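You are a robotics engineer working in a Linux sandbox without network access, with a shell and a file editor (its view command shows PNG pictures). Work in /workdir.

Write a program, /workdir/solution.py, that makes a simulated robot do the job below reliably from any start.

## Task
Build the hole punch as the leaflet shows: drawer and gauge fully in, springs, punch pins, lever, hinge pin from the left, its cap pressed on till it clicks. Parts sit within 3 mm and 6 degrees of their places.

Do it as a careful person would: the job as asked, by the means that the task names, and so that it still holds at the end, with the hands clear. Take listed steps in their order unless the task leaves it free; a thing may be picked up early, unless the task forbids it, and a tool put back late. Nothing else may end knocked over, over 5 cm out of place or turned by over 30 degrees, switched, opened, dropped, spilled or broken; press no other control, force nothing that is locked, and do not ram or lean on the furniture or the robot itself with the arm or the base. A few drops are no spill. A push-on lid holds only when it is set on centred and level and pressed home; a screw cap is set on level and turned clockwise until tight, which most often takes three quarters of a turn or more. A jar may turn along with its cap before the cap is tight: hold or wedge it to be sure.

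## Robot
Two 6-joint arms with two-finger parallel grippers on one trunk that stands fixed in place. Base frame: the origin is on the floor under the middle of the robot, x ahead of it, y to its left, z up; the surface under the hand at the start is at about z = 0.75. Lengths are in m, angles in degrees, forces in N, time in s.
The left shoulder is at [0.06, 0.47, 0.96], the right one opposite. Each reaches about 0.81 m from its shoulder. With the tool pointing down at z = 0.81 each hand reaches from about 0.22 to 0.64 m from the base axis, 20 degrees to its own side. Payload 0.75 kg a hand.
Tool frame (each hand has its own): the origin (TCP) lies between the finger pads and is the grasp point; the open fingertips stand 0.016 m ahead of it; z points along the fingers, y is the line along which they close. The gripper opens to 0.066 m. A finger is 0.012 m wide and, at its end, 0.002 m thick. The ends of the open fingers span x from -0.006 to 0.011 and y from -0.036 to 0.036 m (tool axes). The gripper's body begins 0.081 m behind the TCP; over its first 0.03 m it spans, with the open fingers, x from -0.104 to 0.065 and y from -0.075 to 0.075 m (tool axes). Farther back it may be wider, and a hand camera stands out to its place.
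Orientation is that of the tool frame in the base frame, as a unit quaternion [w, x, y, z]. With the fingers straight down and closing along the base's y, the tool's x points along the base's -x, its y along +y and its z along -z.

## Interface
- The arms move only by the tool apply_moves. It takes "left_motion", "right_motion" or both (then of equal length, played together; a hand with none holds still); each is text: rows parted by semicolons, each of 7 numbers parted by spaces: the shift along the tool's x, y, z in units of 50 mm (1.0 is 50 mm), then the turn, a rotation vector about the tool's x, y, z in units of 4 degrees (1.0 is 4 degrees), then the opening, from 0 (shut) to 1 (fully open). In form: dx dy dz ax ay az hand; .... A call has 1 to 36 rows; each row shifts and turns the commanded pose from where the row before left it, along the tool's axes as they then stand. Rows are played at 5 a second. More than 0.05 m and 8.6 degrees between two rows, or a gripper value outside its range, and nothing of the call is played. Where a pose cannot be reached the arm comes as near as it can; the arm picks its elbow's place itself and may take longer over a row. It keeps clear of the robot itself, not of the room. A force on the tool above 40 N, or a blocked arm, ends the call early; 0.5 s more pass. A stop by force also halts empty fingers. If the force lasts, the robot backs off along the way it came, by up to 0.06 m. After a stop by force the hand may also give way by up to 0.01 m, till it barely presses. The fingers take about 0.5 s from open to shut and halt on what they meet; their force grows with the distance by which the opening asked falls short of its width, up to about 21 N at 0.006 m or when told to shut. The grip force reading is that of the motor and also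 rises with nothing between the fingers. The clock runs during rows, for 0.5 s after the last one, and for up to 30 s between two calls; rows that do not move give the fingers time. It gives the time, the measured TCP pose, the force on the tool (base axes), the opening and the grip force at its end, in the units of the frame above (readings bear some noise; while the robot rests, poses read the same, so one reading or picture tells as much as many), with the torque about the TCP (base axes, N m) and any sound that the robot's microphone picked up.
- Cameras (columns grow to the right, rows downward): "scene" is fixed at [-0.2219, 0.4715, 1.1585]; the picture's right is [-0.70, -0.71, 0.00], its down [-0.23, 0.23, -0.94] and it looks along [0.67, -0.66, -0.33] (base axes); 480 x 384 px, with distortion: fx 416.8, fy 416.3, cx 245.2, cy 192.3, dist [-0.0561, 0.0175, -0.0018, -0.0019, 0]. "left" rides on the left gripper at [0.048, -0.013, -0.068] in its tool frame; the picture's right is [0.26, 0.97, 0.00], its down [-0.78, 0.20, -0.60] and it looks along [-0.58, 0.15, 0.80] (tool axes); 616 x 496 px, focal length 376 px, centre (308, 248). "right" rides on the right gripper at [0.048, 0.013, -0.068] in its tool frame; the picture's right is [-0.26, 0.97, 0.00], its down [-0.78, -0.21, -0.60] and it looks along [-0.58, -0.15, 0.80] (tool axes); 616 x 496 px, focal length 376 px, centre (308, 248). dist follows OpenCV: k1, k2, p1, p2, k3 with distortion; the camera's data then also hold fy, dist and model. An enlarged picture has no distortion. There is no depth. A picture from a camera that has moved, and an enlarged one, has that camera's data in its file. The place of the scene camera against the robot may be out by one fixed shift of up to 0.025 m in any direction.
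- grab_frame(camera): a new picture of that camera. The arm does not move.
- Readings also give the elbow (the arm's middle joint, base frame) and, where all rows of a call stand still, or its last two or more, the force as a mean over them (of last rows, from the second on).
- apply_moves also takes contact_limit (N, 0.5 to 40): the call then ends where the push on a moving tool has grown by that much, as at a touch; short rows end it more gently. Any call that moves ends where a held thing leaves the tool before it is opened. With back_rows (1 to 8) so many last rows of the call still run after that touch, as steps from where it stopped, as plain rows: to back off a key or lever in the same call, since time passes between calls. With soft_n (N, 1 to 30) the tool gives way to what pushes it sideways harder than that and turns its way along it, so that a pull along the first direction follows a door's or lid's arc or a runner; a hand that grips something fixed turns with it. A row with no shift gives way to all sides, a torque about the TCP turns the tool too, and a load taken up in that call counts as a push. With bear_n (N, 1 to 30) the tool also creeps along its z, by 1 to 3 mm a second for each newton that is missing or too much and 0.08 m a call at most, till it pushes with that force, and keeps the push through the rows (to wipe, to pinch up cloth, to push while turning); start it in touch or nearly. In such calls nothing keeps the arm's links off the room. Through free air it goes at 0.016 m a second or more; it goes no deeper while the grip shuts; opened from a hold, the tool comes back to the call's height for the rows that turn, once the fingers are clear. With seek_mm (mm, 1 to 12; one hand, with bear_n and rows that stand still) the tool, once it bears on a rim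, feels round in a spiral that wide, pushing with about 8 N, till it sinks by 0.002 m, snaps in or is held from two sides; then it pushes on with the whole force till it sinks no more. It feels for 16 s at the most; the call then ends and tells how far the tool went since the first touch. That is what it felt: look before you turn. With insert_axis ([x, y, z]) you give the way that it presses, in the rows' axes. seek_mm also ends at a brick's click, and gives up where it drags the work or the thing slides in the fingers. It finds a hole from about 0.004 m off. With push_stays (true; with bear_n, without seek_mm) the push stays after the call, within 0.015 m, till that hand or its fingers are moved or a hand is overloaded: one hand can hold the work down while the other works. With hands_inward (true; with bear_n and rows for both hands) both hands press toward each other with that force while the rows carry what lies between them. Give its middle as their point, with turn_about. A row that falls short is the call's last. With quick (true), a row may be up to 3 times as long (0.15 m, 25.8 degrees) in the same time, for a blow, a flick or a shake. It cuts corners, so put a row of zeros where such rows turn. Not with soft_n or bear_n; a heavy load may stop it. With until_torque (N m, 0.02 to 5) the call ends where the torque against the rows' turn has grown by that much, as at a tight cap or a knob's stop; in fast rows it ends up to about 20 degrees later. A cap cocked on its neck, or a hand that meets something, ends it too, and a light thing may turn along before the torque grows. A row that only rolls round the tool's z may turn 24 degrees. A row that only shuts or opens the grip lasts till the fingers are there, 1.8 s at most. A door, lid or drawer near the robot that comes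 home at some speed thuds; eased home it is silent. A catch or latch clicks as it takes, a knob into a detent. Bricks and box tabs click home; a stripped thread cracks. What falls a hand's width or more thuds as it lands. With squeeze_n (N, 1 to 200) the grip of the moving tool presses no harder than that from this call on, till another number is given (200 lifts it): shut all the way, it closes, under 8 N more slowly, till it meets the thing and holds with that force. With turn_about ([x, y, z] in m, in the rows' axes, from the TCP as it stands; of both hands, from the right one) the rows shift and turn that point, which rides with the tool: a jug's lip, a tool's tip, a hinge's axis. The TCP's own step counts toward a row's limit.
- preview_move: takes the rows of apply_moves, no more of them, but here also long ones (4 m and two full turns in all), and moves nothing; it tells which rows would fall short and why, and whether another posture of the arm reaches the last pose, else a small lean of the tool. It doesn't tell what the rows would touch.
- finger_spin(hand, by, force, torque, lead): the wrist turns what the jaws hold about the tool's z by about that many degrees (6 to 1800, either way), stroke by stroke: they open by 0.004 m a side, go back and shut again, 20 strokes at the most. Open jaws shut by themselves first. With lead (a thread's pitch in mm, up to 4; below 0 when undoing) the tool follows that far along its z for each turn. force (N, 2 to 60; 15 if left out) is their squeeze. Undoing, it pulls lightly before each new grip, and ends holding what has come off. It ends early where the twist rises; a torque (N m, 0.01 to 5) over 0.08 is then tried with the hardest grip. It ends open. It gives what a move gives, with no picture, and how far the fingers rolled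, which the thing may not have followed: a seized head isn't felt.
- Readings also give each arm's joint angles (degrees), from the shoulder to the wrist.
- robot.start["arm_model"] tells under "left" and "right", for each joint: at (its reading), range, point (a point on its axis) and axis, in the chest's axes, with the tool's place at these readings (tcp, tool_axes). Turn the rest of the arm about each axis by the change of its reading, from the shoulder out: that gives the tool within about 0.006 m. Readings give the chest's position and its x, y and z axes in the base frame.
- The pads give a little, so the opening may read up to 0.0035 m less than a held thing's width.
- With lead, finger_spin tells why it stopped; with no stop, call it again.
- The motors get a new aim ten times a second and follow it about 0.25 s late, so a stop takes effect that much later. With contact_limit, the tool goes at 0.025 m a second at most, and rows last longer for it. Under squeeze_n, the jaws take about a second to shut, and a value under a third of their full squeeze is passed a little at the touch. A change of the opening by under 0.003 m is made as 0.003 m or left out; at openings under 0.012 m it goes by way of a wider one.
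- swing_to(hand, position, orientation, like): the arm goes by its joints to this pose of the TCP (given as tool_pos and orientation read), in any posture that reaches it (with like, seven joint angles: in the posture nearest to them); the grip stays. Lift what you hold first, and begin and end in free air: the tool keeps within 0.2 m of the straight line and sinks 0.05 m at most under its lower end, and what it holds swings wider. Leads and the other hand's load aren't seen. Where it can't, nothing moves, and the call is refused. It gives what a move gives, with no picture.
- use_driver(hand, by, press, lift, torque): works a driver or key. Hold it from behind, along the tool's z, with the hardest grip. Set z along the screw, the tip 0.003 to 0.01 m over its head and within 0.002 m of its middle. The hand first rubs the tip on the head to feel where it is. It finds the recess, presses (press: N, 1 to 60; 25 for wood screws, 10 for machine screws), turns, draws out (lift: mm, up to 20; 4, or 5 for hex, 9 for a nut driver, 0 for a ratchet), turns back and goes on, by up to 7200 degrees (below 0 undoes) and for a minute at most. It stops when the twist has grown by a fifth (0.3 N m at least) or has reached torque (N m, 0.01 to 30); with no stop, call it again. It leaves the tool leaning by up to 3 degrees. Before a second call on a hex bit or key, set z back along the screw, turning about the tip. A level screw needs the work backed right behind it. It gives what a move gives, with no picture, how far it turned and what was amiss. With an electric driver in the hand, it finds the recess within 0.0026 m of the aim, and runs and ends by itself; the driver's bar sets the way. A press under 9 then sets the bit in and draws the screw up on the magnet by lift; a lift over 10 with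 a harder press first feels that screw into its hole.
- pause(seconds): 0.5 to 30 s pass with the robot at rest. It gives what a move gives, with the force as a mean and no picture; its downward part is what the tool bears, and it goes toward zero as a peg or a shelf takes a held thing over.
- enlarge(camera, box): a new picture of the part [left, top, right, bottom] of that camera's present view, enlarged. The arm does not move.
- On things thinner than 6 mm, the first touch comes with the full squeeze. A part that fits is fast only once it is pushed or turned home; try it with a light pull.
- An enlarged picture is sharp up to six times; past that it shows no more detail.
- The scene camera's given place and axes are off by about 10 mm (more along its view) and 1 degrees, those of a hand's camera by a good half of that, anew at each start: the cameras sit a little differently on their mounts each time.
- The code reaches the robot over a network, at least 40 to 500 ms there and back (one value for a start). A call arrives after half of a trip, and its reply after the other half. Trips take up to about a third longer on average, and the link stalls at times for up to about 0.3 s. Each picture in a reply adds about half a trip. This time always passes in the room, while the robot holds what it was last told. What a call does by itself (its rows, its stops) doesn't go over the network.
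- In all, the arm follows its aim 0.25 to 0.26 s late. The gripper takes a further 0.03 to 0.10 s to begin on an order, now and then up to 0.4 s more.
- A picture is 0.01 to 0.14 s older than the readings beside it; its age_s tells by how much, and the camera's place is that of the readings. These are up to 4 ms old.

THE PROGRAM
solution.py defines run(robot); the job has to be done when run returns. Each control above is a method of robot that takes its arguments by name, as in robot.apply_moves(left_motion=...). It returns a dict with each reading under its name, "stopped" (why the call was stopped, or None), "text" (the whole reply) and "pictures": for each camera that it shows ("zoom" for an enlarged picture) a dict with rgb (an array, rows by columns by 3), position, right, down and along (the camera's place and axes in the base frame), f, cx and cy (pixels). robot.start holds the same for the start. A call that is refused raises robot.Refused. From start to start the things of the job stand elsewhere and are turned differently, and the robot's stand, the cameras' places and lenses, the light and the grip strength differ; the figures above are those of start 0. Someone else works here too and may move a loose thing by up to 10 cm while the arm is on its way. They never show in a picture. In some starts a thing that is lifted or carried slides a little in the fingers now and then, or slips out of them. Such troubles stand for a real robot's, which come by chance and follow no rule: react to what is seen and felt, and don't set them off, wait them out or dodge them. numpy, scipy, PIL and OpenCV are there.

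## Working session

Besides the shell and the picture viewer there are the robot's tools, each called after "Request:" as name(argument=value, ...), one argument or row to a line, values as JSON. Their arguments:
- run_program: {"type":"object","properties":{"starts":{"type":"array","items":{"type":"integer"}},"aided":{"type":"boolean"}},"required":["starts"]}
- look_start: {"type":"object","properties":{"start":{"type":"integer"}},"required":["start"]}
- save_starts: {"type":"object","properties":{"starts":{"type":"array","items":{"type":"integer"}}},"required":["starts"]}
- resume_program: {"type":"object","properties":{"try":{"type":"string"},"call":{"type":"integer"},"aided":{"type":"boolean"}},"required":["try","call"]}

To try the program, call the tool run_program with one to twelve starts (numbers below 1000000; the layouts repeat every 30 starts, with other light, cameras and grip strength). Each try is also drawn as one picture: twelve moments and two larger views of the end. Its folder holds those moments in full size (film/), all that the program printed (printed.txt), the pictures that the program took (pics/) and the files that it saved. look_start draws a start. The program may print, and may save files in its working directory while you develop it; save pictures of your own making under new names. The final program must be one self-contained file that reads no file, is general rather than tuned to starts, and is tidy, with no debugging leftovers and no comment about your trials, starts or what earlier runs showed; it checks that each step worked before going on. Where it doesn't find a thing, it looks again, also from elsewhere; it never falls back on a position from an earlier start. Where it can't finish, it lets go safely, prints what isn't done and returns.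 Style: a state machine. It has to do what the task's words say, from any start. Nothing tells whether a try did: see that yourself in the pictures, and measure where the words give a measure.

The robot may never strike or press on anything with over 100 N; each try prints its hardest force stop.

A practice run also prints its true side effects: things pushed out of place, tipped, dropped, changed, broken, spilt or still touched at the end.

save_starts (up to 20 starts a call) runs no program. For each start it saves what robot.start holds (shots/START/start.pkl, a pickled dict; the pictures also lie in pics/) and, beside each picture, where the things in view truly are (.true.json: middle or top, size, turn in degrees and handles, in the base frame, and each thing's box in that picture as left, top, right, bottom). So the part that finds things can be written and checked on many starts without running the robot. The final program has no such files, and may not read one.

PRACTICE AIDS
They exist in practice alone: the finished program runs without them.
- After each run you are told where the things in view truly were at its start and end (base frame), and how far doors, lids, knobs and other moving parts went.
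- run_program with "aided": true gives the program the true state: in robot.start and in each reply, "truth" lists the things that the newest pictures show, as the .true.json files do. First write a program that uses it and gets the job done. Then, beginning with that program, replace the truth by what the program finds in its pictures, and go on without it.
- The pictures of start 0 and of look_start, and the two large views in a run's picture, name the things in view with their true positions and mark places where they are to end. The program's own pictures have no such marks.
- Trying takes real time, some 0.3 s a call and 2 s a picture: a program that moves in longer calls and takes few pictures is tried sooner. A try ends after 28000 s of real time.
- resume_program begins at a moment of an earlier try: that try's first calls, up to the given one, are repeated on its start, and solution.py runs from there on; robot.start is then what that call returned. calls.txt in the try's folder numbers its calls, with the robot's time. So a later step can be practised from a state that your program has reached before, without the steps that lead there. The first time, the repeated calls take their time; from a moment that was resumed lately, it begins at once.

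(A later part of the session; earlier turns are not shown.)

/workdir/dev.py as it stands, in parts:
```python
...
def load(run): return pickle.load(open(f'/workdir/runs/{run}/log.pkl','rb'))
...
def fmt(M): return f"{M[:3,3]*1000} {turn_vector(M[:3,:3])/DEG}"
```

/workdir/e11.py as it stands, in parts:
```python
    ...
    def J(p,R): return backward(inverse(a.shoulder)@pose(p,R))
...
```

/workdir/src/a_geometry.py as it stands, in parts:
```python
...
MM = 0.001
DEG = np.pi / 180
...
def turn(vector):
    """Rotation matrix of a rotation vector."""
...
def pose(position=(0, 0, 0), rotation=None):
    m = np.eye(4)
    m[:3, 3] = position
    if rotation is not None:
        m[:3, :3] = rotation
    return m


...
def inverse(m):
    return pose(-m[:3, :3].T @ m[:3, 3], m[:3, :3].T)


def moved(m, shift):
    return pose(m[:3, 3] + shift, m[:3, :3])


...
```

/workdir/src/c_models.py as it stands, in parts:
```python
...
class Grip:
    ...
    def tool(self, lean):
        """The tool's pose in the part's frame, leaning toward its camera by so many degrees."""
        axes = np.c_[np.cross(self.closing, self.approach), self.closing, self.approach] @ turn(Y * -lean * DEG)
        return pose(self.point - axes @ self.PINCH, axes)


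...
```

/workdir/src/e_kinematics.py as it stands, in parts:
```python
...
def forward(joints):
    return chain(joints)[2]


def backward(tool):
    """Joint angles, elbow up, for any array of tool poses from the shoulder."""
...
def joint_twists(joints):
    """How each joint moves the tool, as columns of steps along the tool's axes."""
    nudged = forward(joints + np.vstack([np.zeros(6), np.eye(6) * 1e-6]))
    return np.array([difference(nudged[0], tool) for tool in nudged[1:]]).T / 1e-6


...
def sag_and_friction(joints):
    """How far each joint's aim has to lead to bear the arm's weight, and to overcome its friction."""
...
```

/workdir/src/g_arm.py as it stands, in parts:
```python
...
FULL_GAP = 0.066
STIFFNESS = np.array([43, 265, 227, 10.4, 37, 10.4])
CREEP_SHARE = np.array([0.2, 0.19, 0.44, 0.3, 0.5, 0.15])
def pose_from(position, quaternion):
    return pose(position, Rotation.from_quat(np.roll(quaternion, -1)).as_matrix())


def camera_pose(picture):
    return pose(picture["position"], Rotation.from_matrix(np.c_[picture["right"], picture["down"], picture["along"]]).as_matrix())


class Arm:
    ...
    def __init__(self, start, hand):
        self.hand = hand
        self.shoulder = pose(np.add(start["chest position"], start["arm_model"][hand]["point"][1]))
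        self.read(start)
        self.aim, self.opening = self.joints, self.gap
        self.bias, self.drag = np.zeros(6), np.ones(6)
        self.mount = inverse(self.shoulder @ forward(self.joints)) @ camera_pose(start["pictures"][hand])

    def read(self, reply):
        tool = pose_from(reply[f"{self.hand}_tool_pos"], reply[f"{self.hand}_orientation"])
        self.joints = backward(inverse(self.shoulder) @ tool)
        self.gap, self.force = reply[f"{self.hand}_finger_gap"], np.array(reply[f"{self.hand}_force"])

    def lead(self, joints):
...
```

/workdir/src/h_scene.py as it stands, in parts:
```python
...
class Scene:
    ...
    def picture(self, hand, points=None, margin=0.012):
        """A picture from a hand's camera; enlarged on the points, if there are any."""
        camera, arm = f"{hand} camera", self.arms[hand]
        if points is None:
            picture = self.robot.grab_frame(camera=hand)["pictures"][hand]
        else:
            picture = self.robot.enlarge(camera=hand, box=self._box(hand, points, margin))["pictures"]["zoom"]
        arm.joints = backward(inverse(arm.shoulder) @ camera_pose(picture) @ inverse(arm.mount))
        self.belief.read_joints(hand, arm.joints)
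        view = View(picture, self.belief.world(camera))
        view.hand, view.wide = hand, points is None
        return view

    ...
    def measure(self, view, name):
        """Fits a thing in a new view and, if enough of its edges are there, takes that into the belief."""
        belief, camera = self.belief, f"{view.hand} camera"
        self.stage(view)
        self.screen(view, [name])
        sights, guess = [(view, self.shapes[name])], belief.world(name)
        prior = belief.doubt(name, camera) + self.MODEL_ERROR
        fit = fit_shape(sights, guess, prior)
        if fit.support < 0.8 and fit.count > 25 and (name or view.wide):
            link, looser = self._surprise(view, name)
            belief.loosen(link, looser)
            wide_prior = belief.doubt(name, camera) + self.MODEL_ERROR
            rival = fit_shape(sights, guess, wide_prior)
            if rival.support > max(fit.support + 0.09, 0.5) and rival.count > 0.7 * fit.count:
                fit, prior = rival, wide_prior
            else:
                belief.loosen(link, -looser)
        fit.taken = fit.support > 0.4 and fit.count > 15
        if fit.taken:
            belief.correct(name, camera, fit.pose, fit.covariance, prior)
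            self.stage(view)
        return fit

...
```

```bash
cd /workdir; cat > /tmp/m.py <<'E'
exec(open('/workdir/dev.py').read())
L=load('018_start0')
for i,e in enumerate(L):
    if e[0]=='p':
        r=L[i-1][1];t=pose_from(r['left_tool_pos'],r['left_orientation']);m=inverse(t)@camera_pose(e[2]);print(fmt(m),'bias in base',t[:3,:3]@(m[:3,3]-[0.0472,-0.0129,-0.06825])*1000)
k=[i for i,e in enumerate(L) if e[0]=='mark'][0]
A=[];T=[]
for e in L[k-6:k]+L[k+1:]:
    r=e[1];aim,q,sh=e[2]['left'];tool=forward(q);J=joint_twists(q);R=tool[:3,:3]
    w=np.r_[R.T@r['left_force'],R.T@r['left_torque']];tau=-J.T@w;lead=aim-q-sag_and_friction(q)[0]
    A.append(lead);T.append(tau);print(lead/DEG,tau.round(2),np.array(r['left_force']),(sh@tool)[:3,3]*1000)
A=np.array(A)[6:-1];T=np.array(T)[6:-1]
for j in range(6): p=np.polyfit(A[:,j],T[:,j],1);print(j,p,np.std(T[:,j]-np.polyval(p,A[:,j])))
E
python3 /tmp/m.py
```

```text
[ 46.916 -13.502 -67.854] [-31.193 -23.921  72.419] bias in base [ 0.399 -0.606 -0.272]
[ 46.228 -12.922 -67.673] [-31.142 -23.984  72.428] bias in base [ 0.769 -0.802 -0.209]
[ 46.43  -12.148 -67.802] [-31.08  -23.926  72.361] bias in base [ 0.75  -0.877 -0.164]
[ 48.18  -13.245 -68.404] [-31.199 -23.989  72.444] bias in base [-0.189 -1.016 -0.188]
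[-0.013 -0.012 -0.062 -0.052  0.076 -0.262] [ 0.   -1.34 -1.24 -0.19 -0.23 -0.05] [-0.9  1.3 -2.9] [300.1 130.3 794.7]
[ 0.022 -0.088  0.149  0.057 -0.294 -0.081] [ 0.15 -0.39 -0.37  0.03 -0.19  0.05] [-0.5  0.  -0.6] [299.5 129.5 789.9]
[-0.011 -0.177  0.084  0.237  0.235 -0.046] [-0.45  0.29  0.93 -0.05  0.41 -0.05] [ 2.4 -1.2 -0.1] [300.8 129.3 784.3]
[-0.101  0.185  0.118  0.358 -0.004 -0.405] [ 0.1   1.61 -0.04 -0.01 -0.4  -0.01] [-1.8  2.2  5.3] [301.4 128.8 782. ]
[-0.144  0.937  0.1    0.505 -0.33  -0.519] [-0.22  2.5  -1.25 -0.08 -0.96  0.06] [-4.6  7.   9.4] [302.  127.5 782.3]
[-0.104  1.669  0.09  -0.031 -0.613  0.126] [ 0.25  6.35 -0.8  -0.01 -1.86  0.  ] [-8.  10.6 21.5] [302.6 126.6 782.2]
[ 0.956  1.618  0.291 -0.722 -0.844  1.017] [ 1.1   5.93 -0.83  0.22 -1.78  0.09] [-9.7  8.7 19.7] [302.7 126.5 782.2]
[ 1.857  1.546  0.238 -0.111 -0.29   0.682] [ 2.42  5.68  1.33  0.51 -1.27 -0.05] [-7.3  0.9 16.5] [304.4 126.  782. ]
[-0.134  1.548  0.239 -0.112 -0.337  0.453] [ 0.21  5.52  0.91  0.33 -0.85  0.16] [-4.4  4.9 16.5] [304.2 126.  782. ]
[-1.105  1.559  0.145  0.322 -0.12  -0.362] [-1.29  5.29  0.96 -0.08 -0.44  0.05] [-1.1  6.9 15.9] [304.1 125.6 782. ]
[-1.939  1.519  0.25   0.508  0.049 -0.63 ] [-2.44  5.3   1.63 -0.22  0.19  0.02] [ 2.1  7.1 14.9] [304.  124.  782.3]
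[ 0.056  1.475  0.374  0.235 -0.062 -0.035] [ 0.25  5.18  0.2   0.05 -0.93 -0.02] [-5.4  6.6 15.9] [304.3 123.9 782.3]
[ 0.116  1.773  0.376 -0.034  0.007  0.251] [-0.03  5.79  1.44  0.19 -0.56  0.02] [-3.1  4.6 16.5] [304.3 123.9 782.2]
[-0.058  2.011  0.475  0.571 -0.303 -0.233] [ 0.35  7.16  1.06  0.23 -0.99  0.05] [-6.1  6.9 21.1] [304.4 123.8 782.3]
[ 0.132  1.46   0.469 -0.255 -0.154  0.5  ] [ 0.5   4.68  0.52  0.2  -0.73  0.04] [-4.9  4.6 13.8] [304.2 123.8 782.3]
[-0.002  1.123  0.513  0.299 -0.331 -0.257] [ 0.04  4.55  1.76  0.27 -0.18  0.07] [-1.5  1.8 12.2] [304.3 123.7 782.4]
[ 0.115  0.83   0.535 -0.258 -0.265  0.097] [-0.42  3.34  1.55  0.17  0.    0.04] [0.3 1.4 8.7] [304.2 123.7 782.3]
[-0.048  1.449  0.33   0.946 -0.011 -0.619] [-0.13  6.48  2.72  0.35 -0.21  0.07] [-1.2  2.3 17.3] [304.5 123.7 782.3]
[ 0.067  1.466  0.692  0.193 -0.037  0.176] [ 0.3   5.92  2.77  0.39 -0.1   0.02] [-1.4  0.9 15.2] [304.4 123.8 782.3]
[ 0.199  1.485  0.982 -0.363  0.097  0.776] [ 0.32  5.47  2.65  0.35  0.08 -0.01] [-1.4  0.7 13.6] [304.3 123.8 782.2]
[ 0.067  1.466  0.392  0.193 -0.037  0.176] [ 0.27  5.2   1.08  0.21 -0.52  0.05] [-4.   4.2 14.8] [304.4 123.8 782.3]
[ 0.055  1.389  0.282 -0.006 -0.291  0.067] [ 0.16  3.89 -0.66 -0.03 -1.11 -0.01] [-5.4  7.  13.1] [304.5 123.5 782.3]
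[ 0.07   1.357  0.054  0.139 -0.359  0.054] [-0.1   4.93  0.88  0.2  -0.71  0.1 ] [-3.1  4.7 14.7] [304.4 123.  782.4]
[ 0.08   1.379  0.542  0.459 -0.051 -0.119] [ 0.4   4.87  1.61  0.25 -0.25  0.  ] [-2.9  2.3 13. ] [304.7 122.8 782.4]
[ 0.562  1.444  0.613  0.705  0.143 -0.304] [ 1.2   4.48  2.    0.46 -0.25  0.03] [-3.1 -0.5 11.4] [304.  122.8 782.2]
[1.162 1.451 0.839 0.093 0.271 0.492] [ 1.53  4.97  2.27  0.5  -0.11 -0.  ] [-3.9 -0.8 12.3] [303.6 122.6 781.9]
[ 0.114  1.319  0.625  0.221 -0.017  0.039] [-0.08  5.07  2.73  0.35  0.17  0.06] [ 0.   0.3 12.5] [305.  122.6 782.2]
[-0.21   1.27   0.598 -0.778 -0.154  0.466] [-0.36  4.76  1.51 -0.05 -0.29 -0.15] [-1.   3.7 13.2] [305.6 122.5 782.4]
[-0.512  1.116  0.559 -0.469 -0.038  0.523] [-1.15  3.92  1.72  0.06  0.17  0.03] [ 1.3  2.9 10.3] [306.2 120.7 782.6]
[ 0.073  1.143  0.859  1.002 -0.096 -0.507] [0.22 4.33 2.02 0.43 0.   0.13] [-1.4  0.6 10.8] [305.4 121.  782.2]
[ 0.107  1.171  0.932  0.527  0.501 -0.134] [ 0.56  4.33  3.94  0.45  1.02 -0.06] [ 1.4 -4.5  7.9] [304.5 121.4 782.3]
[ 0.082  1.178  1.023 -0.048  0.958  0.207] [-0.21  3.72  2.74  0.18  0.77 -0.1 ] [ 1.3 -1.   7.5] [303.6 122.3 782.2]
[ 0.208  1.273  0.757  0.002 -0.437  0.245] [-0.16  5.97  2.57  0.32 -0.15  0.07] [-0.9  2.  15.8] [303.7 122.3 782.1]
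[ 0.192  1.332  0.568  0.47  -0.976  0.049] [ 0.36  5.96  1.65  0.4  -0.75  0.14] [-3.5  3.4 17.1] [304.3 122.2 782.2]
[ 0.374  1.26   0.481  0.609 -0.501 -0.09 ] [ 0.54  5.76  2.36  0.4  -0.32  0.08] [-2.4  1.2 15.3] [307.4 120.4 782.1]
[ 0.394  1.221  0.772 -0.411  0.838  0.403] [ 0.64  3.66  2.47  0.29  0.49 -0.05] [-0.7 -1.8  7.7] [306.9 120.7 782.2]
[ 0.292  1.219  0.764 -0.067  0.619  0.47 ] [0.27 4.07 2.74 0.37 0.58 0.05] [-0.1 -1.5  8.7] [306.6 121.  782.2]
[0.248 1.223 0.774 0.169 0.462 0.186] [0.2  3.63 1.79 0.23 0.27 0.01] [-1.2  0.5  8.5] [306.3 121.  782.3]
[ 0.157  1.209  0.802  0.164  0.441 -0.024] [ 0.26  3.81  2.67  0.3   0.49 -0.03] [ 0.4 -1.6  8.2] [306.9 121.3 782.3]
[ 0.192  1.152  0.866 -0.111  0.409 -0.093] [ 0.24  3.54  1.54  0.12  0.12 -0.09] [-1.4  1.1  8.6] [306.9 121.3 782. ]
[0.096 1.138 0.872 0.085 0.38  0.032] [-0.45  4.    2.72  0.18  0.63 -0.05] [ 1.6 -0.3  8.7] [307.3 121.5 782. ]
[0.146 1.139 0.9   0.012 0.207 0.474] [0.21 4.84 2.79 0.48 0.33 0.13] [-0.6 -0.6 11.3] [306.6 121.4 782. ]
[-0.026 -0.048 -0.101 -0.395  0.208  0.104] [-0.3  -0.9  -0.87 -0.25 -0.12 -0.07] [ 0.1  1.3 -2.2] [300.8 130.9 859.1]
0 [74.069  0.009] 0.262247703109901
1 [185.959   0.497] 0.5908743062380634
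2 [157.709   0.184] 0.7017018322599472
3 [6.187 0.239] 0.1639264087278406
4 [66.476 -0.189] 0.37506893927948703
5 [-1.032  0.027] 0.06734917482050827
```

```bash
cd /workdir; cat > /tmp/m.py <<'E'
exec(open('/workdir/dev.py').read())
L=load('018_start0')
for i,e in enumerate(L):
    if e[0]=='r' and (i<16 or i%3==0):
        r=e[1];aim,q,sh=e[2]['left'];ja=np.array(r['left_joint angles']);qq=ja[[0,1,3,4,5,6]]*[-1,1,1,1,1,1]*DEG
        print(ja,q/DEG,(forward(q)[:3,3]-forward(qq)[:3,3])*1000, np.array(r['right_tool_pos'])*1000,r['right_orientation'])
    if e[0]=='p':
        print('   cam',backward(inverse(sh)@camera_pose(e[2])@inverse(pose([0.0472,-0.0129,-0.06825],turn(np.array([-31.15,-23.97,72.42])*DEG))))/DEG)
E
python3 /tmp/m.py
```

```text
[51.7 16.4  0.  83.2  0.  81.6 51.5] [-51.674  16.344  83.358   0.103  81.533 -51.576] [ 0.135  0.716 -0.385] [ 301.3 -185.3 1092.4] [-0.007, -0.003, 1.0, -0.009]
[51.7 16.4  0.  83.2  0.  81.6 51.5] [-51.674  16.341  83.344   0.103  81.551 -51.576] [ 0.135  0.716 -0.285] [ 301.5 -185.  1092.4] [-0.007, -0.003, 1.0, -0.008]
[ 62.4   9.    0.  108.6 -21.5  54.4  73.6] [-62.433   8.928 108.718  21.516  54.364 -73.612] [105.074  55.449  -0.076] [ 301.5 -185.  1092.4] [-0.007, -0.003, 1.0, -0.008]
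[ 62.4   9.    0.  108.6 -21.5  54.4  73.6] [-62.44    8.942 108.697  21.516  54.372 -73.617] [105.074  55.349  -0.076] [ 301.5 -185.  1092.4] [-0.007, -0.003, 1.0, -0.008]
   cam [-62.434   9.104 108.527  21.519  54.435 -73.63 ]
[ 55.6   3.7   0.  115.6  -5.2  41.1  13.9] [-55.619   3.67  115.666   5.24   41.05  -13.97 ] [19.479 13.569 -0.097] [ 301.4 -185.1 1092.4] [-0.006, -0.003, 1.0, -0.008]
[ 55.6   3.7   0.  115.6  -5.2  41.1  13.9] [-55.61    3.665 115.694   5.238  41.026 -13.961] [19.479 13.669 -0.197] [ 301.4 -185.1 1092.4] [-0.006, -0.003, 1.0, -0.008]
   cam [-55.577   3.868 115.475   5.206  41.032 -13.894]
[ 47.6   6.3   0.  112.5  18.   48.1 -53. ] [-47.573   6.217 112.601 -17.986  48.033  52.97 ] [-67.828 -61.546   0.072] [ 301.4 -185.1 1092.5] [-0.006, -0.003, 1.0, -0.008]
[ 47.6   6.3   0.  112.5  18.   48.1 -53. ] [-47.566   6.168 112.647 -18.034  47.929  53.102] [-67.728 -61.646   0.272] [ 301.4 -185.1 1092.5] [-0.006, -0.003, 1.0, -0.008]
   cam [-47.568   6.413 112.355 -17.99   48.047  52.996]
[ 62.2  20.8   0.   91.2 -17.1  79.2 127. ] [ -62.213   20.752   91.354   17.113   79.141 -127.077] [101.732  54.263  -0.339] [ 301.3 -185.1 1092.6] [-0.006, -0.003, 1.0, -0.008]
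[ 62.2  20.8   0.   91.2 -17.1  79.2 127. ] [ -62.213   20.744   91.345   17.112   79.157 -127.072] [101.732  54.263  -0.239] [ 301.3 -185.1 1092.6] [-0.006, -0.003, 1.0, -0.008]
   cam [ -62.299   20.923   91.099   17.1     79.294 -127.107]
[ 48.6  13.8   0.  115.1  21.4  37.8 -57.1] [-48.567  13.8   115.279 -21.631  37.675  57.355] [-67.488 -58.656  -0.671] [ 301.3 -185.1 1092.7] [-0.006, -0.003, 1.0, -0.008]
[ 48.6  22.    0.  117.7  28.7  28.3 -65.9] [-48.581  21.936 117.793 -28.741  28.285  65.865] [-68.405 -59.762   0.094] [ 301.2 -185.1 1092.8] [-0.006, -0.003, 1.0, -0.008]
[ 48.5  24.5   0.  117.6  31.   25.9 -67.9] [-48.538  24.417 117.64  -31.212  25.863  68.039] [-67.548 -59.99    0.55 ] [ 301.2 -185.2 1092.8] [-0.005, -0.003, 1.0, -0.008]
[ 48.4  25.    0.  117.6  33.7  24.8 -71. ] [-48.444  24.911 117.701 -33.689  24.686  70.896] [-69.707 -61.655   0.277] [ 301.1 -185.  1092.8] [-0.005, -0.003, 1.0, -0.007]
[ 48.4  25.1   0.  117.4  33.6  24.5 -70.4] [-48.405  25.037 117.553 -33.608  24.363  70.341] [-68.751 -60.329  -0.107] [ 301.1 -185.  1092.9] [-0.005, -0.003, 1.0, -0.007]
[ 48.7  25.1   0.  117.5  34.   24.  -71.4] [-48.609  25.065 117.542 -34.227  24.024  71.653] [-68.013 -59.676   0.182] [ 301.1 -185.  1092.9] [-0.005, -0.003, 1.0, -0.007]
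[ 48.5  25.2   0.  117.3  34.2  24.3 -71.2] [-48.49   25.174 117.318 -34.29   24.376  71.256] [-69.459 -61.171   0.124] [ 301.1 -185.  1093. ] [-0.005, -0.003, 1.0, -0.007]
[ 48.7  25.2   0.  117.2  33.3  24.3 -70.7] [-48.664  25.155 117.259 -33.461  24.338  70.925] [-67.969 -59.341   0.143] [ 301.1 -185.  1093. ] [-0.005, -0.003, 1.0, -0.007]
[ 48.8  25.1   0.  117.4  33.2  23.9 -70.2] [-48.747  25.099 117.411 -33.356  23.976  70.246] [-66.726 -58.189  -0.005] [ 301. -185. 1093.] [-0.005, -0.003, 1.0, -0.007]
[ 48.6  25.3   0.  117.   33.6  24.5 -70.8] [-48.619  25.23  117.139 -33.858  24.432  70.969] [-69.305 -60.484   0.092] [ 301.  -185.  1093.1] [-0.005, -0.003, 1.0, -0.007]
[ 49.7  25.2   0.  117.   29.1  23.7 -70.8] [-49.711  25.137 116.957 -28.812  23.802  70.531] [-59.429 -50.455   0.465] [ 301.  -185.  1093.1] [-0.005, -0.003, 1.0, -0.007]
[ 48.   25.5   0.  117.2  38.   24.1 -70.3] [-48.036  25.472 117.234 -38.251  24.111  70.5  ] [-75.075 -67.527   0.191] [ 301.  -185.  1093.1] [-0.005, -0.003, 1.0, -0.007]
[ 48.7  25.5   0.  116.6  33.3  25.2 -70.4] [-48.631  25.411 116.771 -33.672  25.115  70.815] [-70.282 -61.16    0.164] [ 301.  -185.  1093.1] [-0.005, -0.003, 1.0, -0.007]
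[ 48.9  25.4   0.  117.2  34.1  22.6 -70.9] [-48.922  25.329 117.314 -34.328  22.574  71.113] [-65.403 -56.492   0.166] [ 301.  -185.  1093.1] [-0.005, -0.003, 1.0, -0.007]
[ 48.8  25.4   0.  116.9  33.9  23.7 -75.9] [-48.796  25.367 117.021 -33.889  23.611  75.837] [-67.574 -58.447  -0.228] [ 301.  -185.  1093.1] [-0.005, -0.003, 1.0, -0.007]
[ 48.7  25.5   0.  116.8  33.5  23.7 -65.7] [-48.644  25.452 116.923 -33.805  23.693  65.99 ] [-66.85  -58.05   -0.018] [ 301.  -185.  1093.2] [-0.005, -0.003, 1.0, -0.007]
```

```bash
cd /workdir; python3 - <<'E'
import re
def sub(f,a,b):
    s=open(f).read(); assert s.count(a)==1,(f,a,s.count(a)); open(f,'w').write(s.replace(a,b))
g='src/g_arm.py'
sub(g,'''        self.read(start)
        self.aim, self.opening = self.joints, self.gap
        self.bias, self.drag = np.zeros(6), np.ones(6)
        self.mount = inverse(self.shoulder @ forward(self.joints)) @ camera_pose(start["pictures"][hand])

    def read(self, reply):
        tool = pose_from(reply[f"{self.hand}_tool_pos"], reply[f"{self.hand}_orientation"])
        self.joints = backward(inverse(self.shoulder) @ tool)
        self.gap, self.force = reply[f"{self.hand}_finger_gap"], np.array(reply[f"{self.hand}_force"])
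''','''        self.misread, self.bias, self.drag = np.zeros(3), np.zeros(6), np.ones(6)
        self.read(start)
        self.aim, self.opening = self.joints, self.gap
        self.mount = pose(CAMERA_PLACES[hand], self.told[:3, :3].T @ camera_pose(start["pictures"][hand])[:3, :3])

    def read(self, reply):
        self.told = pose_from(reply[f"{self.hand}_tool_pos"], reply[f"{self.hand}_orientation"])
        self.joints = backward(inverse(self.shoulder) @ moved(self.told, self.misread))
        self.gap, self.force = reply[f"{self.hand}_finger_gap"], np.array(reply[f"{self.hand}_force"])

    def read_camera(self, picture):
        """A picture tells the pose more finely than the readings, which are brought into line with it."""
        tool = camera_pose(picture) @ inverse(self.mount)
        self.joints = backward(inverse(self.shoulder) @ tool)
        self.misread += 0.4 * np.clip(tool[:3, 3] - self.told[:3, 3] - self.misread, -MM, MM)
''')
sub(g,'STIFFNESS = np.array([43, 265, 227, 10.4, 37, 10.4])','CAMERA_PLACES = {"left": (0.048, -0.013, -0.068), "right": (0.048, 0.013, -0.068)}\nSTIFFNESS = np.array([70, 230, 200, 10, 50, 10])')
sub('src/h_scene.py','''        arm.joints = backward(inverse(arm.shoulder) @ camera_pose(picture) @ inverse(arm.mount))
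''','''        arm.read_camera(picture)
''')
sub('src/h_scene.py','if rival.support > max(fit.support + 0.09, 0.5) and rival.count > 0.7 * fit.count:','if rival.support > max(fit.support + 0.07 + 9 / fit.count, 0.5) and rival.count > 0.7 * fit.count:')
E
cat > /tmp/m.py <<'E'
exec(open('/workdir/dev.py').read())
L=load('018_start0')
A=[];b=[]
for i,e in enumerate(L):
    if e[0]=='p':
        for r in (L[i-1][1],L[i-2][1]):
            t=pose_from(r['left_tool_pos'],r['left_orientation']);A.append(np.c_[t[:3,:3],np.eye(3)]);b.append(np.array(e[2]['position'])-t[:3,3])
A=np.vstack(A);b=np.concatenate(b);x=np.linalg.lstsq(np.vstack([A,0.1*np.eye(6)]),np.r_[b,0.1*np.array([.048,-.013,-.068,0,0,0])],rcond=None)[0];print(x*1000,(A@x-b)*1000)
for e in L[:40:2]:
    if e[0]=='r':
        r=e[1];aim,q,sh=e[2]['left'];ja=np.array(r['left_joint angles']);qq=ja[[0,1,3,4,5,6]]*[-1,1,1,-1,1,-1]*DEG
        print((forward(q)[:3,3]-forward(qq)[:3,3])*1000,end=' ')
E
python3 /tmp/m.py
```

```text
[ 47.459 -12.416 -67.869   0.405  -1.115   0.248] [-0.106 -0.027  0.07  -0.106  0.073  0.07  -0.103  0.108  0.009 -0.103  0.008  0.109  0.137 -0.123 -0.035  0.038 -0.115 -0.104  0.119  0.044 -0.012  0.119  0.044 -0.112]
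[ 0.135  0.716 -0.385] [-0.404  0.307 -0.076] [-0.156  0.225 -0.197] [0.01  0.398 0.072] [-0.313  0.461 -0.239] [-0.488  0.412 -0.671] [-0.568  0.006  0.021] [-0.253 -0.451  0.55 ] [-0.363 -0.04   0.124] [-0.21   0.525 -0.107] [-0.299 -0.196  0.214] [-0.233  0.296  0.224] [-0.267  0.044  0.124] [-0.064  0.441 -0.001] [0.267 0.022 0.449] [-0.06   0.173 -0.005] [-0.288  0.093 -0.05 ] 
```

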